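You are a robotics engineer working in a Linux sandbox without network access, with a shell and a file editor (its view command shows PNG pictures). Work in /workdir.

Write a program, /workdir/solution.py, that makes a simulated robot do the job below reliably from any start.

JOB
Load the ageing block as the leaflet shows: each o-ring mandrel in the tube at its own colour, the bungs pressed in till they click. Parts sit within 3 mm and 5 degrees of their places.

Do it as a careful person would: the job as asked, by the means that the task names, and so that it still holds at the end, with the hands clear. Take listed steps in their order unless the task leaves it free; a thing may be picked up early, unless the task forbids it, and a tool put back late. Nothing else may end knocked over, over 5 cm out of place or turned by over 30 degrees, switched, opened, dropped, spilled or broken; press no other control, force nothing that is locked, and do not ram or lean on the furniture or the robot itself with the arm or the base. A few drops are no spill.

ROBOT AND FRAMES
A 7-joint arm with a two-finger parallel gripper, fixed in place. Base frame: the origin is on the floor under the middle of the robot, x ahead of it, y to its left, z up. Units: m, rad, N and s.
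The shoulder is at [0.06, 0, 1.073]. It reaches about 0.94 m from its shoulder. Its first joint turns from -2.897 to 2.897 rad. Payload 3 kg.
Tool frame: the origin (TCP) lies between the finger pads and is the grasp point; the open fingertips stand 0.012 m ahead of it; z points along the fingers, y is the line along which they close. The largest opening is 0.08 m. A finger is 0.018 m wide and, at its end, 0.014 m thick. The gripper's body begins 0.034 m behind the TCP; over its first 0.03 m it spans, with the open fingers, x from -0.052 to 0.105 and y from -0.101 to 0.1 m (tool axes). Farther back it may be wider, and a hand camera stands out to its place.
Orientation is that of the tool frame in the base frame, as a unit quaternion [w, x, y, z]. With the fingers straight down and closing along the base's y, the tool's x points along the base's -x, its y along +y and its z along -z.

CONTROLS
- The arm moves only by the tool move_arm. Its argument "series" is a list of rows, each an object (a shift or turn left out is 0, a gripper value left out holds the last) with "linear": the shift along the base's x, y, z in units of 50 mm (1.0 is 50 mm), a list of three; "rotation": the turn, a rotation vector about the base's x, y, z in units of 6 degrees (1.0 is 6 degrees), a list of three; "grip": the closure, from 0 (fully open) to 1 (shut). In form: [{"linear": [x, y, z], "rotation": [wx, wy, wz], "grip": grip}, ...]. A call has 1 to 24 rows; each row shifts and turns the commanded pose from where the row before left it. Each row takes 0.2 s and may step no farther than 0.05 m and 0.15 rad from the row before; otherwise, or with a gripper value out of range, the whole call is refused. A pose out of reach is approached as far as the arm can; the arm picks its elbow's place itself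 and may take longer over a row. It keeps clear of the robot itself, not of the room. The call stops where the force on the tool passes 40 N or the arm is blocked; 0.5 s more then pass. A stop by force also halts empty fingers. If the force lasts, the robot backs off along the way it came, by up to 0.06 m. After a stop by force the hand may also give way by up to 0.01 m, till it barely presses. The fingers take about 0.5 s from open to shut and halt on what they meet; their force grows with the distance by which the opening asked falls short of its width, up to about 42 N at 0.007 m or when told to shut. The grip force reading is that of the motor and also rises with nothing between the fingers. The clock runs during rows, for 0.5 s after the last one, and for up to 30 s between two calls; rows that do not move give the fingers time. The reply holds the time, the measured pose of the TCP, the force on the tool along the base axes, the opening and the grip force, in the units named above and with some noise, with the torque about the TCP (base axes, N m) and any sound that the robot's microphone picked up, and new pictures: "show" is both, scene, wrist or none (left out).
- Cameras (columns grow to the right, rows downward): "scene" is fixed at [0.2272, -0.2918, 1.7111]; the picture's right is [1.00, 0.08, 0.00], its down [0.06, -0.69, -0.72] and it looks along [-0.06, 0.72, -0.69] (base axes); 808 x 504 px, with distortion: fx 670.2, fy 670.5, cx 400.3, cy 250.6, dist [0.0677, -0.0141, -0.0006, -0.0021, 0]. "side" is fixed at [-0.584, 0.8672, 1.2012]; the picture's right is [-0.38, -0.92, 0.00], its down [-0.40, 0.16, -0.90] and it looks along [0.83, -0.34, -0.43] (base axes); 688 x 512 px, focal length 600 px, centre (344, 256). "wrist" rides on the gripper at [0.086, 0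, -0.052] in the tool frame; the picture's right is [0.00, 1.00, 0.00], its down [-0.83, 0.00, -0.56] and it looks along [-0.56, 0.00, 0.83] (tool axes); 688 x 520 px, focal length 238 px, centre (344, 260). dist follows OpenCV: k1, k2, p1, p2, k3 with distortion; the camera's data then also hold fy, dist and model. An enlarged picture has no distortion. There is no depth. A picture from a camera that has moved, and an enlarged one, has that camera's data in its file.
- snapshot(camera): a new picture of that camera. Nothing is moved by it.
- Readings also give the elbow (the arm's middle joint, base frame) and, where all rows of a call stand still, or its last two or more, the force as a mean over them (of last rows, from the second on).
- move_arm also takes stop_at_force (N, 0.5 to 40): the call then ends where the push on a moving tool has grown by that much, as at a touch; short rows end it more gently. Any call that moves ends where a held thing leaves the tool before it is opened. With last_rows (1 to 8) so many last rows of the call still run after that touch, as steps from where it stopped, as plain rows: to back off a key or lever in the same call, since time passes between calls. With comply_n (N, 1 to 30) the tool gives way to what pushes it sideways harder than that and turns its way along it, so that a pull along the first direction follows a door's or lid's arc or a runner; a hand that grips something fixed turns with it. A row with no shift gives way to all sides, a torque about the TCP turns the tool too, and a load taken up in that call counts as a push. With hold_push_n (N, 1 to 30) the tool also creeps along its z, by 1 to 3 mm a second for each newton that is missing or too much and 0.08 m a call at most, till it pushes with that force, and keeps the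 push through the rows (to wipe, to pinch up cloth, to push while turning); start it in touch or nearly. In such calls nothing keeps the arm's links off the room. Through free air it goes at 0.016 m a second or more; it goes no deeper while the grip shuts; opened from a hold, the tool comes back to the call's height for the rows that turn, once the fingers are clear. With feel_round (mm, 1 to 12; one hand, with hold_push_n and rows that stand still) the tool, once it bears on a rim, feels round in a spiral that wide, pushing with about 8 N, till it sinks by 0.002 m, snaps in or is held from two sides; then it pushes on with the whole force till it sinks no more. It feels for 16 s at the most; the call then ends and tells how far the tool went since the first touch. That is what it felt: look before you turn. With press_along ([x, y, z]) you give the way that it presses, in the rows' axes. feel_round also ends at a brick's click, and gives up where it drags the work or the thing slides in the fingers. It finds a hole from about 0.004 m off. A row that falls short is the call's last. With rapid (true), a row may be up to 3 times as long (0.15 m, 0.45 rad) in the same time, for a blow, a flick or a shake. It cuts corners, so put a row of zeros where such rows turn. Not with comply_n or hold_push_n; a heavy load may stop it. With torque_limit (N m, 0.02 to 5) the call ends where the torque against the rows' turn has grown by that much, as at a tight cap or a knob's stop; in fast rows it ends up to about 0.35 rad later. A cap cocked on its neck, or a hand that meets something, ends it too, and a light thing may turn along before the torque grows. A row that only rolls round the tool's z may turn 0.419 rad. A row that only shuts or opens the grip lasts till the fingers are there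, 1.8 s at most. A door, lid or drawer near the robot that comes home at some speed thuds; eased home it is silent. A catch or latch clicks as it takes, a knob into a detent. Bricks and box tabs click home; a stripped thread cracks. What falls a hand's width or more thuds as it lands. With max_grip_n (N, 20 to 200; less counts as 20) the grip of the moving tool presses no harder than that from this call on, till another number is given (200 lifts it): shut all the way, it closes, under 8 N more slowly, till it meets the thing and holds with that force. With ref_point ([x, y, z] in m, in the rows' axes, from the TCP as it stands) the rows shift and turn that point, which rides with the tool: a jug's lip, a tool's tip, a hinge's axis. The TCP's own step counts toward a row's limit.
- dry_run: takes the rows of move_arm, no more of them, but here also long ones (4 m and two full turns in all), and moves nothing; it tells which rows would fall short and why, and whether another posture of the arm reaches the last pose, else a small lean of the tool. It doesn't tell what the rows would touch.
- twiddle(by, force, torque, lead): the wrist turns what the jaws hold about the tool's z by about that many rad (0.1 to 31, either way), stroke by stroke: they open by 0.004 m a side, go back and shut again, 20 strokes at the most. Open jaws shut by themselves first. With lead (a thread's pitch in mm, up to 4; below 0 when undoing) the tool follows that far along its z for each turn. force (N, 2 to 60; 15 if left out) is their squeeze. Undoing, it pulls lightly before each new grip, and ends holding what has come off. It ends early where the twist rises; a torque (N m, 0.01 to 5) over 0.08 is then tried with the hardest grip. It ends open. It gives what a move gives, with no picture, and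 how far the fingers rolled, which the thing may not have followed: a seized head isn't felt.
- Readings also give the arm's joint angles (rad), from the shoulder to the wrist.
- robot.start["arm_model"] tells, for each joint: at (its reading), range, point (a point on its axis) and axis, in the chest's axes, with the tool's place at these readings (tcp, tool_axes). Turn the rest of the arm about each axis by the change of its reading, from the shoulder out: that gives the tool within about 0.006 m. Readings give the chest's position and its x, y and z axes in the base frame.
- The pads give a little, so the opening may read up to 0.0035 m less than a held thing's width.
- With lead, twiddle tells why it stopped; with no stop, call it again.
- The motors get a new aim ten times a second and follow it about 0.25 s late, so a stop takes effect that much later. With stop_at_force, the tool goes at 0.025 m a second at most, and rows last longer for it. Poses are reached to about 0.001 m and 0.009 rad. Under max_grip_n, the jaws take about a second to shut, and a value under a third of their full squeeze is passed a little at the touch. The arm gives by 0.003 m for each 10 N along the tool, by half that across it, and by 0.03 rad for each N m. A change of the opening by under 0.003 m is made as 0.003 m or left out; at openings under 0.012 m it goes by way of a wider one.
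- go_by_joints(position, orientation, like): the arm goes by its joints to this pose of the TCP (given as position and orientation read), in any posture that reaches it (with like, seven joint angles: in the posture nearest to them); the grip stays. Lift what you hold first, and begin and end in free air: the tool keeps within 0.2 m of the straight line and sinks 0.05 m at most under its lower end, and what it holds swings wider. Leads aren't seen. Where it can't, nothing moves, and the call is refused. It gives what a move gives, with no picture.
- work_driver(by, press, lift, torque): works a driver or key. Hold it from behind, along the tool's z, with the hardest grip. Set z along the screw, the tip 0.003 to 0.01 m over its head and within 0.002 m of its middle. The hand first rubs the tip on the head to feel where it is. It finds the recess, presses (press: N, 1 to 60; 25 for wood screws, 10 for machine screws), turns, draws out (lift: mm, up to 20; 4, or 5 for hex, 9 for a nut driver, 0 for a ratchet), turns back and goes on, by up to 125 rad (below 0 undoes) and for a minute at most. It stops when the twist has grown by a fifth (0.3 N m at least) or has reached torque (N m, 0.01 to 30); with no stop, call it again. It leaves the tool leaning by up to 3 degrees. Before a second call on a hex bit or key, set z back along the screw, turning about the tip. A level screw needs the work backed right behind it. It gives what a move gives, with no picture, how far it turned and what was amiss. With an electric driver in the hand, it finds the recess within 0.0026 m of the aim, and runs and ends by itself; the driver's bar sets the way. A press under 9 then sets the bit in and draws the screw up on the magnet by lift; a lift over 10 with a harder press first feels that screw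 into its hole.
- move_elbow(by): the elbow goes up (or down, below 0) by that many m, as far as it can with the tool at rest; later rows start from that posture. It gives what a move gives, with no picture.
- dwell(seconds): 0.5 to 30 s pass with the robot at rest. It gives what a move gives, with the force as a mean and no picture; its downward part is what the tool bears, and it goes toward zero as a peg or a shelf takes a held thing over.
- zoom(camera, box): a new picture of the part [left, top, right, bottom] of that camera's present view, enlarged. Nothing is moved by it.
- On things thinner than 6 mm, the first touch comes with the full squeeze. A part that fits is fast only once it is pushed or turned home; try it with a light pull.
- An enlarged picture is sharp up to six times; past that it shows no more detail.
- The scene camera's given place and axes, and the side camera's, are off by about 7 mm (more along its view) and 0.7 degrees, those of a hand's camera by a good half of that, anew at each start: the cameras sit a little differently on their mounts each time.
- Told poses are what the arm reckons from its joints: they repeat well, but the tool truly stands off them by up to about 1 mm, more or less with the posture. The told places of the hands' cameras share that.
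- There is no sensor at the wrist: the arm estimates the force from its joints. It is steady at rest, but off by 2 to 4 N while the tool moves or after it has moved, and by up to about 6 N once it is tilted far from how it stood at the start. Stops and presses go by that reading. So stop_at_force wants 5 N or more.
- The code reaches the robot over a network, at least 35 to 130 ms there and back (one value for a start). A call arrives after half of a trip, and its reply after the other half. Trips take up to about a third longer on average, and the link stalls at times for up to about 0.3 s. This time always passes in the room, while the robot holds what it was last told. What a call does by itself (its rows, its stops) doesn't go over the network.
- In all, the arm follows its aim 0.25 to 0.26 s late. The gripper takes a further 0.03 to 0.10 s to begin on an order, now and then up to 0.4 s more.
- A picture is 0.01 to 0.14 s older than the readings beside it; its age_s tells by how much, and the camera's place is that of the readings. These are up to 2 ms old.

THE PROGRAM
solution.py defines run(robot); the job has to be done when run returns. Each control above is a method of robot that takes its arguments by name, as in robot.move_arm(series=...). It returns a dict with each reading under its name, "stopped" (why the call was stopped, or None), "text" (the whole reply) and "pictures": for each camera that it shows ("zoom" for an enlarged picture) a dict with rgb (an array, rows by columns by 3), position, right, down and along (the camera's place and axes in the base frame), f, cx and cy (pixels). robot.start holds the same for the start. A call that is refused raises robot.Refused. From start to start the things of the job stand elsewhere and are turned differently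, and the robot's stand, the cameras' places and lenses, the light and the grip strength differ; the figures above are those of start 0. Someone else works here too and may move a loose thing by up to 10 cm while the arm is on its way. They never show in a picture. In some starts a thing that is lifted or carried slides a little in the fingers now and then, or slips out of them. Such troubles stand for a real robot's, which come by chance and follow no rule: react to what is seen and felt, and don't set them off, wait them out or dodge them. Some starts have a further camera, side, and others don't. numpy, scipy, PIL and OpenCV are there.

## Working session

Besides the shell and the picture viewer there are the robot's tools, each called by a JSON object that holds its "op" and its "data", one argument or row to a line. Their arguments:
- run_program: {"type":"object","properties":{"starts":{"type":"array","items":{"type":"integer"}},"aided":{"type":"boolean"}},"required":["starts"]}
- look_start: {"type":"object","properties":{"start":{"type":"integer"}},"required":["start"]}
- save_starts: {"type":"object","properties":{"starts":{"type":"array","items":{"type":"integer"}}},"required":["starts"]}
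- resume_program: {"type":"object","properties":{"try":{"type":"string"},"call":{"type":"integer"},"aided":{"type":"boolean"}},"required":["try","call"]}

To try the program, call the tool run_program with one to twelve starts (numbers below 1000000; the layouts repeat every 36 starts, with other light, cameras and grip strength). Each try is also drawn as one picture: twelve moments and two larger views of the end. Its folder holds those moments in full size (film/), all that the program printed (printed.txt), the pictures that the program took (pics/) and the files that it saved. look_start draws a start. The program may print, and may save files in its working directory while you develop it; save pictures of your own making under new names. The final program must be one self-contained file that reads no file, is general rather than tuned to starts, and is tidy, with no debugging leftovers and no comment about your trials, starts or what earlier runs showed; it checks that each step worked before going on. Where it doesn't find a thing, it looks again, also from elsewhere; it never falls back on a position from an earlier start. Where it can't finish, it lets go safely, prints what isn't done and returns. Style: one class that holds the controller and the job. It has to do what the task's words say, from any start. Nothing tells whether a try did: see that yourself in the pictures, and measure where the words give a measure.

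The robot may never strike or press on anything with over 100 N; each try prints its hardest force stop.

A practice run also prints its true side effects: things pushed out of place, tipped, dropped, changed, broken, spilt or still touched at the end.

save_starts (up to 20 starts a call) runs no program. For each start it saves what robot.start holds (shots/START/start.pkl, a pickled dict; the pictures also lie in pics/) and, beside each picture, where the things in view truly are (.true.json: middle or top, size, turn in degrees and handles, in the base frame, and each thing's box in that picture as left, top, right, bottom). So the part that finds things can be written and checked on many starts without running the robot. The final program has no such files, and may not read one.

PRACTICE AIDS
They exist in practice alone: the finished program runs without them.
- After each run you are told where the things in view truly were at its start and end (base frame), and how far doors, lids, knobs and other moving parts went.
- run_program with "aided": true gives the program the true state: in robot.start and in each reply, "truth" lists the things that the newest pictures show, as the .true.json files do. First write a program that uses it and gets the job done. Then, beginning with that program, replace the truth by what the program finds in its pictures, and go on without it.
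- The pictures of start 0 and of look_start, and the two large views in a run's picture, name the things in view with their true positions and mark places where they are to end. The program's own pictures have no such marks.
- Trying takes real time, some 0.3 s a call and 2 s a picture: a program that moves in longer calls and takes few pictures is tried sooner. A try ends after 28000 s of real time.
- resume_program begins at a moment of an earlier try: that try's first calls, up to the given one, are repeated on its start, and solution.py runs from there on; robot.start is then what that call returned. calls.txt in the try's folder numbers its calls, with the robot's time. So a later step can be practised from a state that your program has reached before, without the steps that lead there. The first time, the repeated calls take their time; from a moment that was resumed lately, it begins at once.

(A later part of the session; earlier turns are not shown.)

```bash
cd /workdir && sed -n 1,420p src/60_ctrl.py
```

```text
class BlockLoader:
    """Drives the arm and does the job. A step that goes wrong raises RuntimeError and is tried anew."""

    def __init__(self, robot):
        self.robot = robot
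        self.snapped = False
        self.note(robot.start)
        self.camera_axes = make_view(robot.start["pictures"]["wrist"]).axes @ self.tool[:3, :3]
        self.mount = np.zeros(6)
        self.bench, self.bench_colour = USUAL_BENCH_HEIGHT, None
        self.block = self.leaflet = None
        self.holders, self.parts, self.bench_spots = {}, [], None
        self.held = self.grip = self.lost_at = None
        self.leads, self.dead_ends, self.doubted, self.beyond_reach = [], [], [], []
        self.clicked = set()

    # Moving

    def note(self, reply):
        """Takes over the readings of a reply."""
        w, x, y, z = reply["orientation"]
        self.tool = make_pose(reply["position"], Rotation.from_quat([x, y, z, w]).as_matrix())
        self.opening, self.joints, self.elbow = reply["grip_width"], reply["joint angles"], np.array(reply["elbow"])
        self.snapped |= any(sound in str(reply.get("heard")) for sound in ("snap", "click"))
        return reply

    def follow(self, poses, opening=None, from_row=0, **options):
        """Takes the tool through the poses; returns why it was stopped, if it was."""
        rows = rows_along(self.tool, poses)
        if opening is not None:
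            rows[from_row]["grip"] = max(0.0, 1 - opening / FULL_OPENING)
        for first in range(0, len(rows), 24):
            stopped = self.note(self.robot.move_arm(series=rows[first: first + 24], **options))["stopped"]
            if self.held and ("left the tool" in str(stopped) or self.opening < 0.5 * KINDS[self.held.kind].width):
                kind, self.held, self.lost_at = self.held.kind, None, self.tool[:3, 3]
                raise RuntimeError(f"the {kind} slipped out of the fingers")
            if stopped:
                return stopped
        return None

    def glide(self, poses, opening=None, from_row=0):
        """Moves through free air and comes to rest. High up, an arm that is blocked by its own body stretches out."""
        stopped = self.follow(poses + poses[-1:] * 2, opening, from_row)
        if "near the robot" in str(stopped) and self.tool[2, 3] > self.bench + 0.2:
            outward = make_pose(heading(bearing(self.tool[:3, 3])) * 50 * MM)
            self.follow(line(self.tool, outward @ self.tool, 10 * MM), stop_at_force=8)
        if stopped:
            raise RuntimeError(stopped)

    def settle(self, goal):
        """Goes straight to a nearby pose, and corrects what the arm falls short by."""
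        for _ in range(3):
            self.glide(line(self.tool, goal, 10 * MM))
            if np.linalg.norm((self.tool - goal)[:2, 3]) < 0.6 * MM:
                break
        if np.linalg.norm((self.tool - goal)[:3, 3]) > 6 * MM:
            raise RuntimeError("the arm fell short")

    def rise(self, height):
        self.glide(line(self.tool, raised(self.tool, height), 12 * MM))

    def lower(self, depth, step):
        """Goes straight down till the tool touches something; returns whether it did."""
        return bool(self.follow(line(self.tool, raised(self.tool, -depth), step), stop_at_force=8))

    def lean_on(self, force):
        """Pushes straight down with a force for a moment, giving way to what pushes sideways."""
        self.follow([self.tool] * 6, hold_push_n=force, comply_n=2, press_along=[0, 0, -1])

    def push(self, forces, further=0.0):
        """Pushes with one force after the other, and then some way further, till something clicks; then eases off."""
        for force in forces:
            if not self.snapped:
                self.lean_on(force)
        if further and not self.snapped:
            self.follow(line(self.tool, raised(self.tool, -further), 1 * MM) + [raised(self.tool, -further)] * 2)
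        self.lean_on(5)
        self.rise(2.5 * MM)

    def set_fingers(self, opening):
        """Opens or shuts the fingers, a second time if a stop by force has halted them."""
        if self.follow([self.tool], opening):
            self.follow([self.tool], opening)

    def obstacles(self, without=()):
        """Points on everything that is known to stand on the bench."""
        groups = [np.zeros((0, 3))]
        if self.leaflet:
            groups += [box_points(self.leaflet, 15 * MM, 5 * MM), box_points(block_box(self.block), 9 * MM)]
        groups += [box_points(holder, 9 * MM, 1 * MM) for holder in self.holders.values()]
        groups += [apply(part.pose, hull_points(part.kind)) for part in self.parts
                   if not any(part is other for other in without)]
        return np.concatenate(groups)

    def travel(self, goal, opening=None):
        """Goes up, across at the least height at which the way is clear, and down to the goal."""
        obstacles, opening = self.obstacles(), None if self.held else opening

        def is_clear(tool):
            boxes = [hand_box(tool, max(self.opening, opening or 0))]
            boxes += [part_box(self.held.kind, tool @ self.grip)] if self.held else []
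            return all(min(clearance(box, obstacles), height_over(box, self.bench)) > 12 * MM for box in boxes)

        for height in max(self.tool[2, 3], goal[2, 3]) + np.arange(0, 0.4, 0.015):
            start, end = (raised(pose, height - pose[2, 3]) for pose in (self.tool, goal))
            if all(map(is_clear, arc(start, end, 10 * MM))):
                break
        rise = line(self.tool, start, 25 * MM) + [start]
        self.glide(rise + arc(start, end, ROW_SHIFT) + [end] + line(end, goal, 25 * MM), opening, len(rise))
        if abs(self.joints[2]) > 0.35 and abs(self.joints[1]) > 0.2:
            self.note(self.robot.move_elbow(by=0.1))

    def clear_mast(self):
        """Takes an arm that is hooked behind its stand's mast round that, over the shoulder and to the front."""
        forearm = unit((self.tool[:3, 3] - self.elbow) * [1, 1, 0])
        if self.tool[1, 3] > MAST[1] and np.cross(forearm, MAST - self.elbow)[2] < 70 * MM:
            for point in ROUND_THE_MAST:
                self.glide(line(self.tool, make_pose(point, self.tool[:3, :3]), 30 * MM))
            self.note(self.robot.go_by_joints(**IN_FRONT))

    def can_reach(self, poses):
        """Whether the arm can go to these poses, one after the other."""
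        way = []
        for start, goal in zip([self.tool] + poses, poses):
            way += arc(start, goal, 0.15)[::-1][::6][::-1]
        return "every row is in reach" in self.robot.dry_run(series=rows_along(self.tool, way)[:24])["text"]

    # Looking

    def view_of(self, picture):
        view = hand_view(picture, self.tool, self.opening, self.mount)
        if self.held and self.held.kind != "tube":
            view.screens = [part_box(self.held.kind, self.tool @ self.grip)]
        return view

    def look(self):
        return self.view_of(self.robot.snapshot(camera="wrist")["pictures"]["wrist"])

    def zoom(self, middle, radius):
        """An enlarged picture of what lies within a radius of a point."""
        picture = self.robot.start["pictures"]["wrist"]
        local = self.camera_axes @ (apply(np.linalg.inv(self.tool), middle) - CAMERA_MOUNT - self.mount[:3])
        size, scale = np.array(picture["rgb"].shape[1::-1]), picture["f"] / max(local[2], 0.02)
        half = min(scale * radius, size[1] / 2)
        pixel = np.clip([picture["cx"], picture["cy"]] + scale * local[:2], half, size - half)
        reply = self.robot.zoom(camera="wrist", box=[int(round(edge)) for edge in (*pixel - half, *pixel + half)])
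        return self.view_of(reply["pictures"]["zoom"])

    def go_over(self, angle, radius):
        """Takes the hand high over the bench, to a bearing and distance from the shoulder."""
        position = SHOULDER * [1, 1, 0] + heading(angle) * np.clip(radius, 0.34, 0.74) + UP * (self.bench + OVERHEAD)
        self.travel(facing(position), FULL_OPENING)

    def look_from(self, angle, radius):
        self.go_over(angle, radius)
        return self.look()

    def circle(self, point):
        """Takes the camera round a point over the block, close by; yields at each stop."""
        obstacles = self.obstacles()
        for turn in np.array([0, 65, -65]) * DEG:
            goals = [facing(point + UP * height, turn, lean * DEG) for height in (0.11, 0.15, 0.2) for lean in (5, 25)]
            goal = next((goal for goal in goals if pose_cost(goal, FULL_OPENING, obstacles, self.bench) < np.inf), None)
            if goal is not None:
                self.travel(goal, FULL_OPENING)
                yield

    def find_block(self, use_hints):
        """Looks where the fixed cameras suggest the block, then all round the robot, till enough views agree on it."""
        top = self.bench + BLOCK_SIZE[2]
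        hints = [spot_block(make_view(picture), top) for picture in self.robot.start["pictures"].values()]
        finds = sorted((hint for hint in hints if use_hints and hint[0] > 0.4), key=lambda hint: -hint[0])
        places = [polar(pose[:3, 3]) for _, pose in finds]
        places += [(angle * DEG, 0.55) for angle in (20, 50, 80, 0, -25, -55, -85)]
        for place in places:
            likeness, pose = spot_block(self.look_from(*place), top)
            if likeness > 0.2:
                finds.append((likeness, pose))
                if sum(share for share, other in finds if np.linalg.norm((pose - other)[:3, 3]) < 50 * MM
                       and pose[:3, 0] @ other[:3, 0] > np.cos(15 * DEG)) > 0.65:
                    self.block = pose
                    return
        raise RuntimeError("the block is nowhere to be seen")

    def tour(self, swing):
        """Views of the bench from a near and a far arc."""
        angle, radius = polar(self.block[:3, 3])
        near, far = np.clip(radius - 0.2, 0.36, 0.44), radius + 0.03
        side = 1 if bearing(self.tool[:3, 3]) > angle else -1
        return [self.look_from(angle + side * share * swing, distance)
                for distance, share in ((near, 1), (near, 0), (near, -1), (far, -0.8), (far, 0), (far, 0.8))]

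    def calibrate_camera(self, wide_views):
        """Measures the block from several sides, and with that how the camera sits on the hand.

        Wide views, which have the block off their middle, tell how the camera is rolled.
        """
        middle, outward = self.block[:3, 3], heading(bearing(self.block[:3, 3]))
        close_views = []
        for turn, lean, back, height in ((0, 0, 30, 170), (70, 0, 50, 150), (0, 25, 80, 150), (-70, 0, 50, 150),
                                         (0, -15, 30, 140)):
            goal = facing(middle - outward * back * MM + UP * height * MM, turn * DEG, lean * DEG)
            if pose_cost(goal, FULL_OPENING, self.obstacles(), self.bench) < np.inf:
                self.travel(goal)
                close_views.append(self.zoom(middle, 0.105))
        close, wide = (block_sightings(views, self.block) for views in (close_views, wide_views))
        if len(close) < 3:
            raise RuntimeError("the block can't be measured")
        views, poses = zip(*close, *wide)
        mount, block = calibrate(views, poses)
        supports = [edge_support(view, unhidden(view, block_edges(), block), block[None], 0.25 * MM) for view in views]
        if np.min(supports) < 0.5:
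            raise RuntimeError("the views of the block don't agree")
        self.mount, self.block, self.bench = mount, block, block[2, 3] - BLOCK_SIZE[2]

    def loaded(self, kind=None, station=None):
        return [part for part in self.parts if part.station is not None
                and kind in (None, part.kind) and station in (None, part.station)]

    def solids(self):
        return [block_box(self.block), *self.holders.values()]

    def block_bounds(self):
        """A box round the block with all that is in it."""
        return block_box(self.block, max([top_of(part)[2] - self.block[2, 3] for part in self.loaded()], default=0.0))

    def fit_loaded_block(self, view, pose, reach):
        """The block's pose near a given one, from what the parts in it leave to be seen."""
        move = pose @ np.linalg.inv(self.block)
        screens = [part_box(part.kind, move @ part.pose) for part in self.loaded() if part.kind != "tube"]
        view = Record(**{**vars(view), "screens": view.screens + screens})
        return fit_block(view, pose, reach, [station for station in range(4) if not self.loaded("tube", station)])

    def measure_block(self, view):
        """Follows the block, with what is in it, if it has been moved; returns whether the view shows it."""
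        pose, support = self.fit_loaded_block(view, self.block, 4 * MM)
        if support < 0.55:
            likeness, spotted = spot_block(view, self.block[2, 3])
            if likeness > 0.2:
                pose, support = self.fit_loaded_block(view, spotted, 10 * MM)
        if support < 0.55:
            return False
        for part in self.loaded():
            part.pose = pose @ np.linalg.inv(self.block) @ part.pose
        self.block = pose
        return True

    def read_bench(self, views):
        """Finds the leaflet, the holders and the standing parts in the views; notes leads to the other parts."""
        views = sorted(views, key=lambda view: np.linalg.norm(view.eye - self.block[:3, 3]))
        further = (self.look() for _ in self.circle(self.block[:3, 3] + UP * 0.06))
        if not any(map(self.measure_block, itertools.chain(views, further))):
            raise RuntimeError("the block is no longer to be seen")
        self.leaflet = spot_leaflet(views, self.bench_colour, self.block)
        screens = [self.block_bounds(), self.leaflet]
        chart = make_chart(views, self.bench_colour, self.block[:3, 3], 0.6, self.bench, screens)
        loose, self.parts = [part for part in self.parts if part.station is None], self.loaded()
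        self.find_holders(chart)
        standing = [part for sort in self.missing() for part in self.spot_upright(chart, *sort)]
        standing += [confirm_part(views, part, 3 * MM) for part in loose if tilt_of(part.pose) > 10 * DEG]
        self.adopt(part for part in standing
                   if part.score > SURE[part.kind].afar and not self.is_dead_end(middle_of(part)))
        fallen = [part for sort in self.missing() for part in spot_fallen(chart, *sort, self.is_free)]
        self.leads = sorted(standing + fallen, key=lambda part: -part.score / SURE[part.kind].close)

    def find_holders(self, chart):
        former, self.holders = self.holders, {}

        def may_stand(point):
            return self.is_in_area(point) and all(box_distance(box, point) > 25 * MM for box in self.holders.values())

        for kind in HOLDERS:
            holder = spot_holder(chart, kind, former.get(kind), may_stand) or former.get(kind)
            if holder:
                self.holders[kind] = holder

    def search(self, attempt):
        """Looks closely where a part was lost, at the best leads and round about, till no part is missing.

        Each attempt takes the next few places of a grid that spreads from there over the work area.
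        """
        leads = (middle_of(lead) for lead in self.leads if (lead.kind, lead.colour) in self.missing()
                 and self.is_free(middle_of(lead)) and not self.is_dead_end(middle_of(lead)))
        middle = self.block[:3, 3] if self.lost_at is None else self.lost_at
        steps = lattice(*[span(1.0, SEARCH_PITCH)] * 2) @ heading(np.array([0, 60]) * DEG)
        grid = [middle + step for step in sorted(steps, key=np.linalg.norm)[1:] if self.is_in_area(middle + step)]
        around = grid[6 * (attempt - 1): 6 * attempt] or grid[: 6 * bool(attempt)]
        for place in itertools.chain([middle], itertools.islice(leads, 3), around, [self.block[:3, 3]]):
            if not self.missing():
                break
            self.dead_ends = [other for other in self.dead_ends if np.linalg.norm((other - place)[:2]) > 50 * MM]
            if not self.inspect(np.array([*place[:2], self.bench])):
                self.dead_ends.append(place)

    def is_dead_end(self, point):
        return any(np.linalg.norm((point - other)[:2]) < 25 * MM for other in self.dead_ends)

    def inspect(self, point):
        """Looks for missing parts in enlarged pictures of the bench round a point; returns whether it found one."""
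        views, count, (angle, radius) = [], len(self.parts), polar(point)
        for aside, ahead in ((0.0, 0.06), (0.16, -0.04), (0.0, -0.14), (-0.16, -0.04)):
            self.go_over(angle + aside / radius, radius + ahead)
            views.append(self.zoom(point + UP * 20 * MM, 0.115))
            views[-1].screens += self.solids()
        for sort in self.missing():
            self.adopt(part for part in self.spot_closely(views, point, *sort) if part.score > SURE[part.kind].found)
        return len(self.parts) > count

    def spot_closely(self, views, point, kind, colour):
        """The parts of a sort that close views suggest: upright, lying, leaning, on things or rims, or stuck askew."""
        spot_lying = scan_lying if kind == "pipe" else spot_fallen
        chart = make_chart(views, self.bench_colour, point, 0.12, self.bench, [self.leaflet, self.block_bounds()])
        parts = self.spot_upright(chart, kind, colour) + spot_lying(chart, kind, colour, self.is_free)
        lying = sorted((part for part in parts if is_lying(part.pose)), key=lambda part: -part.score)
        for box in self.solids():
            for part in [part for part in lying if box_distance(box, middle_of(part)) < KINDS[kind].length / 2][:4:2]:
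                parts += leaning(views, part, self.bench)
        for box in self.solids() + [block_box(self.block, KINDS[kind].entry - 4 * MM)] * (kind != "tube"):
            if box_distance(box, point) < 0.12:
                chart = make_chart(views, self.bench_colour, point, 0.12, apply(box.pose, box.high)[2], [self.leaflet])
                parts += spot_lying(chart, kind, colour, lambda cell: box_distance(box, cell) < 1 * MM)
                parts += [part for part in spot_standing(chart, kind, colour)
                          if box_distance(box, part.pose[:3, 3]) < 1 * MM]
        parts = sorted((part for part in parts if self.is_free(middle_of(part))), key=lambda part: -part.score)[:12]
        for part in parts:
            fit_in_space(views, part, self.floor_of(part), standing=not is_lying(part.pose))
        if KINDS[kind].askew and kind in self.holders:
            parts += [spot_askew(views, kind, hole)
                      for hole in apply(self.holders[kind].pose, holder_holes(kind, HOLDER_HEIGHT))
                      if np.linalg.norm(hole - point) < 0.11 and self.is_free(hole + UP * 10 * MM)]
        return parts

    def missing(self):
        """The sorts, each a kind and a colour, of which not all parts are known and at hand."""
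        at_hand = [part for part in self.parts if not is_among(middle_of(part), self.beyond_reach, 15 * MM)]
        known = [(part.kind, part.colour) for part in at_hand + [self.held] * bool(self.held)]
        sorts = [(kind, colour) for kind in KINDS for colour in (STATIONS if kind == "mandrel" else [None])]
        return [sort for sort in sorts if known.count(sort) < (1 if sort[1] else 4)]

    def spot_upright(self, chart, kind, colour):
        """The upright parts of a sort that a chart's views suggest. A pipe stands nowhere but in its holder."""
        parts = []
        if kind != "pipe":
            parts += [part for part in spot_standing(chart, kind, colour) if not self.floor_of(part)]
        if kind in self.holders:
            feet = apply(self.holders[kind].pose, holder_holes(kind, HOLDERS[kind].floor))
            parts += [confirm_part(chart.views, make_part(kind, make_pose(foot)), 4.5 * MM, self.bench + HOLDER_HEIGHT)
                      for foot in feet]
        return parts

    def is_in_area(self, point):
        """Whether a point lies on the part of the bench where the work is; nothing is known of the room beyond."""
        spots, margin = (self.block[None, :3, 3], 0.5) if self.bench_spots is None else (self.bench_spots, 0.2)
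        return np.linalg.norm((spots - point)[:, :2], axis=1).min() < margin

    def is_free(self, point):
        """Whether a point is in the work area, and no known thing is there."""
        return (self.is_in_area(point) and stretch(facing(point)) < WRIST_REACH + 0.17
                and all(box_distance(box, point) > 2 * MM for box in (*self.solids(), self.leaflet))
                and all(box_distance(part_box(part.kind, part.pose), point).min() > 3 * MM for part in self.parts))

    def adopt(self, candidates):
        """Adds the best of the candidates to the known parts, as long as such parts are missing."""
        for part in sorted(candidates, key=lambda part: -part.score):
            if (part.kind, part.colour) in self.missing() and self.is_free(middle_of(part)):
                self.parts.append(part)

    def forget(self, part):
        self.parts = [other for other in self.parts if other is not part]

    def floor_of(self, part):
        """The height up to which a part is hidden in its holder; zero outside one."""
        holder = self.holders.get(part.kind)
        inside = holder and tilt_of(part.pose) < 10 * DEG and box_distance(holder, axis_point(part, 5 * MM)) < 1 * MM
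        return self.bench + HOLDER_HEIGHT if inside else 0.0

    def get_bearings(self, attempt):
        """Finds the block, calibrates the camera on it and maps the bench."""
        self.clear_mast()
        self.find_block(use_hints=attempt < 2)
        views = self.tour((30 + 8 * attempt) * DEG)
        self.bench_colour = bench_colour(views, self.block)
        self.leaflet = spot_leaflet(views, self.bench_colour, self.block)
        self.calibrate_camera(views)
        for view in views:
            aim_view(view, self.mount)
        self.read_bench(views)
        self.search(0)
        feet = np.array([[*pose[:2, 3], self.bench] for pose in [self.block] + [part.pose for part in self.parts]])
        self.bench_spots = (feet[:, None] + feet).reshape(-1, 3) / 2

    def check_bench(self, view):
        """Raises where the view shows bare bench in the place of a known thing, once for each place."""
        bare = shade_map(view, self.bench_colour, "bench") * open_pixels(view, [self.block_bounds(), self.leaflet])
        middle = lattice(*[[-10 * MM, 10 * MM]] * 2, [HOLDER_HEIGHT])
        things = [(f"{kind} holder", apply(box.pose, middle)) for kind, box in self.holders.items()]
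        things += [(part.kind, core_points(part)) for part in self.parts
                   if part.station is None and part.kind != "pipe"]
        for name, points in things:
            if (np.linalg.norm(points[0] - view.eye) < 0.4 and sample(bare, project(view, points)).mean() > 0.6
                    and not is_among(points[0], self.doubted, 10 * MM)):
                self.doubted.append(points[0])
                raise RuntimeError(f"a {name} isn't where it was")

    def measure(self, part, reach, share):
        """Measures a part from close by; returns whether it has at least that share of its usual edge support."""
        view = self.zoom(middle_of(part), KINDS[part.kind].length / 2 + 20 * MM)
        if part.station is None:
            view.screens = self.solids()
            pose, support = fit_resting(view, part, reach, self.floor_of(part), 0.7 * MM)
        else:
            pose, support = fit_seated(view, part, self.block, 0.9 * MM)
        if support < share * SURE[part.kind].close:
            return False
        part.pose = pose
        return True

    def zoom_on_seat(self, kind, station):
        return self.zoom(self.seat(kind, station) + UP * (KINDS[kind].length - 20 * MM), 45 * MM)
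```

```bash
cd /workdir && sed -n 420,810p src/60_ctrl.py
```

```text
    def is_seated(self, view, kind, station):
        """Whether a view shows a part in its place; if so it is taken as loaded.

        A bung counts as soon as it stands in the tube's mouth, but is home only once it has clicked.
        """
        model, proud = KINDS[kind], 6 * MM * (kind == "bung" and station not in self.clicked)
        part = make_part(kind, make_pose(self.seat(kind, station) + UP * proud), colour_for(kind, station))
        pose, support = fit_seated(view, part, self.block, 2 * MM + proud)
        offset = (pose - part.pose)[:3, 3]
        if support < SURE[kind].seated or np.hypot(*offset[:2]) > 6 * MM or abs(offset[2]) > 3 * MM + proud:
            return False
        part.pose = make_pose([*apply(pose, UP * model.length)[:2], (pose if proud else part.pose)[2, 3]])
        part.station, part.home = station, not proud
        self.parts.append(part)
        return True

    def is_at_station(self, kind, station):
        """Looks from several sides whether a part is in a station, be it askew; if so it is taken as loaded."""
        views = []
        for part in self.loaded(kind, station):
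            self.forget(part)
        for _ in self.circle(self.seat("bung", station)):
            self.measure_block(self.look())
            views.append(self.zoom_on_seat(kind, station))
            if self.is_seated(views[-1], kind, station):
                return True
        if not KINDS[kind].askew:
            return False
        part = spot_askew(views, kind, self.opening_for(kind, station))
        if part.score > SURE[kind].found and not self.is_dead_end(middle_of(part)):
            part.station = station
            self.parts.append(part)
        return bool(self.loaded(kind, station))

    # Planning

    def seat(self, kind, station):
        """Where a part's foot belongs."""
        return apply(self.block, [STATION_X[station], HOLE_Y, KINDS[kind].seat])

    def opening_for(self, kind, station):
        """The middle of the rim that a part's foot has to pass."""
        return apply(self.block, [STATION_X[station], HOLE_Y, KINDS[kind].entry])

    def release_pose(self, kind, station, grip, yaw):
        """The tool's pose when it lets go: at the seat, or as near as the fingers may come to the tube."""
        tool = make_pose(self.seat(kind, station), UP * yaw) @ np.linalg.inv(grip)
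        if kind == "mandrel":
            rim = self.block[2, 3] + KINDS[kind].entry
            tool = raised(tool, 2.5 * MM - height_over(tip_box(tool, KINDS[kind].width), rim))
        return tool

    def placings(self, kind, station, grip):
        """The tool's poses for setting a part in, with their costs, cheapest first. A bung wants room to twist."""
        obstacles = self.obstacles(self.loaded(station=station))
        tools = [self.release_pose(kind, station, grip, yaw) for yaw in np.arange(0, 360, 10) * DEG]
        costs = np.array([pose_cost(tool, KINDS[kind].width + RELEASE_GAP, obstacles, self.bench)
                          + (tool[:3, 1] @ self.block[:3, 1]) ** 4 for tool in tools])
        if kind == "bung":
            room = sum(np.cumprod([np.roll(costs, side * step) < np.inf for step in range(1, 10)], axis=0).sum(0)
                       for side in (-1, 1))
            costs += np.maximum(10 - room, 0)
        return cheapest(zip(costs, tools))

    def parkings(self, kind, grip, obstacles):
        """The tool's poses for putting a part down on open bench, best of all upright, and its poses after that."""
        model, options, spots = KINDS[kind], [], self.bench_spots
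        opening, low = model.width + GRASP_GAP, obstacles[obstacles[:, 2] < self.bench + 0.1]
        room = np.array([np.linalg.norm((low - spot)[:, :2], axis=1).min() - abs(polar(spot)[1] - 0.48) / 4
                         for spot in spots])
        for _ in range(3):
            spot = spots[room.argmax()]
            room[np.linalg.norm(spots - spot, axis=1) < 50 * MM] = -1
            for tilt, side, yaw in itertools.product((*model.rights, 90, 105), (-1, 1), np.arange(0, 360, 20) * DEG):
                pose = rest_pose(kind, spot, side * tilt * DEG, yaw)
                tool = pose @ np.linalg.inv(grip)
                fall = max(0.0, 3 * MM - height_over(hand_box(tool, model.width), self.bench))
                if fall > (4 if tilt < 90 else 15) * MM or clearance(part_box(kind, pose), obstacles) < 10 * MM:
                    continue
                cost = pose_cost(raised(tool, fall), opening, obstacles, self.bench) + tilt / 10 + fall * 200
                rest = rest_pose(kind, spot, side * model.falls[0] * DEG * (tilt >= 90), yaw)
                if tilt >= 90 and cost < np.inf:
                    cost += 5 + min(pose_cost(regrasp, opening, obstacles, self.bench)
                                    for regrasp in grasps(make_part(kind, rest), -45 * DEG, self.bench)
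                                    if regrasp[:3, 2] @ rest[:3, 2] < 0)
                options.append((cost, raised(tool, fall), rest))
        return cheapest(options)

    def choose_grasp(self, kind, station):
        """The part to take next for a station, the tool's pose in that part's frame, and the fingers' opening.

        One that is in the station but not home comes first.
        A fallen part that can't go straight to the station is taken so that it can be put down better.
        """
        sort = (kind, colour_for(kind, station))
        loose = [part for part in self.parts if (part.kind, part.colour) == sort and part.station is None]
        candidates = self.loaded(kind, station) or loose
        if not candidates:
            raise RuntimeError(f"no {kind} is to be seen")
        for goal, tight in ((station, False), (None, False), (None, True)):
            options = []
            for lean, least_to_come in zip(LEANS, [*16 * (1 - np.cos(LEANS[1:])), np.inf]):
                options = cheapest(options + self.grasp_options(candidates, lean, goal, tight))
                best = [option for option in options if option[0] < least_to_come]
                for _, part, tool, opening, release in best[:3] + best[3:60:4]:
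                    if self.can_reach([raised(tool, 0.05), tool, raised(release, 0.08), release]):
                        return part, np.linalg.inv(part.pose) @ tool, opening
                options = options[len(best):]
        self.beyond_reach += [middle_of(part) for part in candidates]
        raise RuntimeError(f"no {kind} can be reached")

    def grasp_options(self, candidates, lean, station, tight):
        """Grasps with this lean that lead to the station or, without one, to the bench.

        Each has its cost, the part, the tool's pose, the fingers' opening and the pose for letting go.
        """
        options, ends = [], {}
        for part in candidates:
            obstacles, itself = self.obstacles([part]), apply(part.pose, hull_points(part.kind))
            fitting = []
            for tool in grasps(part, lean, self.bench, tight):
                opening = width_between(tool, itself) + (TIGHT_GAP if tight else GRASP_GAP)
                if clearance(hand_box(tool, FULL_OPENING), itself) > 3 * MM:
                    fitting.append((pose_cost(tool, opening, obstacles, self.bench), tool, opening))
            for cost, tool, opening in cheapest(fitting)[: 3 if station is None else None]:
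                grip = between_pads(np.linalg.inv(tool) @ part.pose)
                key = tuple(grip.round(2).flat)
                if key not in ends:
                    ends[key] = (self.parkings(part.kind, grip, obstacles) if station is None
                                 else self.placings(part.kind, station, grip))
                options += [(cost + end[0], part, tool, opening, end[1]) for end in ends[key][:1]]
        return options

    # Handling

    def pick(self, part, hold, opening):
        """Takes a part with the tool at the pose `hold` in the part's frame, coming with the fingers that far open."""
        model = KINDS[part.kind]

        def grasp():
            return off_floor(part.pose @ hold, self.bench)

        top = apply(part.pose, hull_points(part.kind))[:, 2].max()
        above = 28 * MM - height_over(tip_box(grasp(), model.width), top)
        self.travel(raised(grasp(), above), opening)
        self.check_bench(self.look())
        if not self.measure(part, 8 * MM, 0.85 if is_lying(part.pose) or part.station is not None else 1.0):
            self.lost_at = middle_of(part)
            self.dead_ends.append(self.lost_at)
            raise RuntimeError(f"the {part.kind} isn't where it was")
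        self.settle(raised(grasp(), above - 20 * MM))
        if self.lower(self.tool[2, 3] - grasp()[2, 3], 5 * MM) and self.tool[2, 3] > grasp()[2, 3] + 2 * MM:
            raise RuntimeError(f"the fingers met something on the way to the {part.kind}")
        self.settle(grasp())
        if self.measure(part, 3 * MM, 0.8) and np.linalg.norm((self.tool - grasp())[:2, 3]) > 1.2 * MM:
            self.settle(grasp())
        grip = np.linalg.inv(self.tool) @ part.pose
        self.set_fingers(0.0)
        if not 0.65 * model.width < self.opening < max(2 * model.radius + 2 * MM, opening - 3 * MM):
            self.set_fingers(opening)
            raise RuntimeError(f"the fingers didn't close on the {part.kind}")
        self.forget(part)
        part.station = None
        self.held, self.grip, self.snapped = part, between_pads(grip), False

    def put_down(self):
        """Puts the held part back where it stood or, if it was picked up lying, down on open bench."""
        part, model = self.held, KINDS[self.held.kind]
        for _ in range(3):
            back = [(part.pose @ np.linalg.inv(self.grip), part.pose)]
            others = [option[1:] for option in self.parkings(part.kind, self.grip, self.obstacles())[:20]]
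            stood = tilt_of(part.pose) < 5 * DEG and part.pose[2, 3] < self.bench + 10 * MM
            options = back + others if stood else others + back
            reached = (option for option in options if self.can_reach([raised(option[0], 0.05), option[0]]))
            release, rest = next(reached, back[0])
            pose = release @ self.grip
            self.travel(raised(release, 40 * MM))
            self.sight(self.tool[:3, 3])
            if np.abs(release @ self.grip - pose)[:3, 2].max() < 8 * DEG:
                break
        release = pose @ np.linalg.inv(self.grip)
        release = raised(release, max(0.0, 2 * MM - height_over(hand_box(release, model.width), self.bench)))
        self.settle(raised(release, 25 * MM))
        self.lower(25 * MM, 2.5 * MM)
        self.held, part.pose = None, rest
        self.set_fingers(self.opening + GRASP_GAP)
        self.parts.append(part)
        self.rise(model.length + 30 * MM)

    def fetch(self, kind, station):
        """Gets a part into the fingers so that it can be set into the station."""
        for _ in range(4):
            self.pick(*self.choose_grasp(kind, station))
            if self.placings(kind, station, self.grip):
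                return
            self.put_down()
        raise RuntimeError(f"the {kind} can't be held so that it goes in")

    def sight(self, point):
        """Measures how the part sits in the fingers, in a picture that also shows a point; returns that view."""
        ends = np.vstack([apply(self.tool @ self.grip, [[0, 0, 0], UP * KINDS[self.held.kind].length]), point])
        middle = (ends.min(0) + ends.max(0)) / 2
        view = self.zoom(middle, np.linalg.norm(ends - middle, axis=1).max() + 20 * MM)
        screens, view.screens = view.screens, []
        self.grip = follow_grip(view, self.held, self.grip)
        view.screens = [part_box(self.held.kind, self.tool @ self.grip) for _ in screens]
        return view

    def find_entry(self, station):
        """The middle of the opening that the held part goes into, or None where that isn't in its place."""
        kind = self.held.kind
        entry = self.opening_for(kind, station)
        view = self.sight(entry)
        if kind == "tube":
            pose, support = self.fit_loaded_block(view, self.block, 3 * MM)
            found, sure = apply(pose, [STATION_X[station], HOLE_Y, 0]), 0.5
        else:
            under = self.loaded("bung" if kind == "pipe" else "tube", station)[0]
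            pose, support = fit_seated(view, under, self.block)
            found, sure = apply(pose, UP * KINDS[under.kind].length), SURE[under.kind].seated
        return found if support > sure and np.linalg.norm((found - entry)[:2]) < 4.5 * MM else None

    def approach(self, station):
        """Carries the held part over its station; returns the middle of the opening that it goes into."""
        kind, model = self.held.kind, KINDS[self.held.kind]
        for attempt in range(4):
            tools = [tool for _, tool in self.placings(kind, station, self.grip)]
            release = next((tool for tool in tools[3 * attempt // 2:] or tools if self.can_reach([tool])), None)
            if release is None:
                raise RuntimeError(f"there is no room for the hand at the {STATIONS[station]} station")
            planned = (release @ self.grip)[:3, 3]
            self.travel(raised(release, self.block[2, 3] + model.entry + 28 * MM - planned[2]))
            self.measure_block(self.look())
            if np.linalg.norm((self.seat(kind, station) - planned)[:2]) < 5 * MM:
                entry = self.find_entry(station)
                if entry is not None and tilt_of(release @ self.grip) < ASKEW:
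                    return entry
        raise RuntimeError(f"the {STATIONS[station]} station isn't where it was")

    def over_seat(self, station):
        """Where the held part's foot is, from its seat."""
        return (self.tool @ self.grip)[:3, 3] - self.seat(self.held.kind, station)

    def is_in(self, station):
        """Whether the held part is upright, and its foot has passed the opening that it goes into."""
        model, offset = KINDS[self.held.kind], self.over_seat(station)
        return (np.hypot(*offset[:2]) < 8 * MM and offset[2] < model.entry - model.seat - 1.8 * MM
                and tilt_of(self.tool @ self.grip) < ASKEW)

    def insert(self, station):
        """Lowers the held part into its station, trying a little aside where it catches on the rim."""
        kind, entry = self.held.kind, self.approach(station)
        for nudge in NUDGES:
            self.glide(line(self.tool, plumb(self.tool, self.grip, entry + UP * 7 * MM), 10 * MM))
            self.sight(entry)
            yaw = yaw_of(self.tool @ self.grip)
            self.settle(plumb(self.tool, self.grip, apply(make_pose(entry, UP * yaw), [*nudge, 5 * MM])))
            release = self.release_pose(kind, station, self.grip, yaw)[2, 3]
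            self.lower(self.tool[2, 3] - release + {"mandrel": 0.0, "bung": -TWIST_HEIGHT}.get(kind, 3 * MM), 2.5 * MM)
            if kind == "bung" and not self.is_in(station):
                self.push([8])
            if self.is_in(station) if kind == "bung" else self.tool[2, 3] - release < 3 * MM:
                return
            self.rise(max(entry[2] + 7 * MM - (self.tool @ self.grip)[2, 3], 5 * MM))
        raise RuntimeError(f"the {kind} won't go in")

    def press(self, station):
        """Twists the held bung in the tube's mouth and pushes it, with a new grip each time, till it clicks."""
        start, obstacles = raised(self.tool, -self.over_seat(station)[2]), self.obstacles(self.loaded(station=station))
        opening = KINDS["bung"].width + RELEASE_GAP

        def twisted(angle, height=0.0):
            return raised(shifted(start, (start @ self.grip)[:3, 3], turn_about(UP, angle)[None])[0], height)

        def room(side):
            fits = [pose_cost(twisted(side * angle), opening, obstacles, self.bench) < np.inf
                    for angle in np.arange(5 * DEG, TWIST + 1 * DEG, 5 * DEG)]
            angle = side * np.cumprod(fits).sum() * 5 * DEG
            while abs(angle) > 10 * DEG and not self.can_reach([twisted(angle)]):
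                angle *= 0.7
            return angle

        def turn(begin, end, height):
            angles = np.linspace(begin, end, int(abs(end - begin) / ROW_TURN) + 2)
            self.glide([twisted(angle, height) for angle in angles])

        back, forth = sorted((room(-1), room(1)), key=abs)
        back = np.clip(back, forth - TWIST, forth + TWIST)
        for count, (forces, further) in enumerate(PUSHES):
            if self.snapped:
                return
            if count:
                self.set_fingers(opening)
                turn(forth, back, self.over_seat(station)[2])
                self.set_fingers(0.0)
            turn(back if count else 0.0, forth, TWIST_HEIGHT)
            self.push(forces, further)
            if not self.snapped:
                self.check_upright()

    def check_upright(self):
        """Draws the held bung out of the tube again if the push has tipped it in the fingers."""
        grip = self.grip
        self.sight(self.tool[:3, 3])
        if tilt_of(self.tool @ self.grip) > ASKEW:
            self.rise(20 * MM)
            raise RuntimeError("the bung tipped in the tube's mouth")
        self.grip = grip

    def let_go(self, station):
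        """Opens the fingers, draws them off and checks that the part sits in its place."""
        kind, self.held = self.held.kind, None
        if kind == "bung" and self.snapped:
            self.clicked.add(station)
        self.set_fingers(KINDS[kind].width + RELEASE_GAP)
        top = self.block[2, 3] + max(KINDS[kind].entry, KINDS[kind].seat + KINDS[kind].length)
        self.rise(top + 45 * MM - self.tool[2, 3])
        if not self.is_seated(self.zoom_on_seat(kind, station), kind, station):
            raise RuntimeError(f"the {kind} isn't seen in its place")

    # The job

    def is_done(self, kind, station):
        return any(part.home for part in self.loaded(kind, station))

    def recover(self, kind, station, attempt):
        """After a setback: looks into the station and maps the bench anew, every other time with an empty hand.

        Where searching goes on in vain, the best leads are once taken on trust; picking checks them from close by.
        """
        if self.held and (self.is_in(station) or attempt % 2 == 0):
            self.free_hand(attempt, station)
        if not self.held and self.is_at_station(kind, station):
            return
        self.read_bench(self.tour((24 + 6 * (attempt % 3)) * DEG))
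        self.search(attempt)
        if attempt == 3:
            self.adopt(lead for lead in self.leads if lead.score > 0.8 * SURE[lead.kind].afar)

    def load(self, attempt, kind, station):
        """Sets one part into a station."""
        if attempt:
            self.recover(kind, station, attempt)
        if self.is_done(kind, station):
            return
        if not self.held:
            self.fetch(kind, station)
        if kind != "bung" or not self.is_in(station):
            self.insert(station)
        if kind == "bung":
            self.press(station)
        self.let_go(station)
        if not self.is_done(kind, station):
            raise RuntimeError("the bung didn't click")

    def free_hand(self, attempt, station):
        if self.held and self.is_in(station):
            self.let_go(station)
        elif self.held:
            self.put_down()

    def withdraw(self, attempt):
        self.go_over(bearing(self.tool[:3, 3]), 0.45 - 0.05 * attempt)

    def persist(self, tries, step, *arguments):
        """Tries a step, which is told the attempt's number, till it works; returns whether it did."""
        for attempt in range(tries):
            try:
                step(attempt, *arguments)
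                return True
            except (RuntimeError, ValueError, self.robot.Refused) as trouble:
                print(f"Setback: {trouble}.")
        return False

    def do_job(self):
        """Works through the leaflet's steps; a station whose step can't be done is left as it is from then on."""
        undone = {}
        if self.persist(5, self.get_bearings):
            for kind, station in itertools.product(KINDS, range(4)):
                if station not in undone and (self.held or not self.persist(7, self.load, kind, station)):
                    undone[station] = kind
                    self.persist(3, self.free_hand, station)
        else:
            undone = dict.fromkeys(range(4), "tube")
        self.persist(3, self.withdraw)
        for station, kind in undone.items():
            print(f"Not done: the {STATIONS[station]} station, from its {kind} on.")
```

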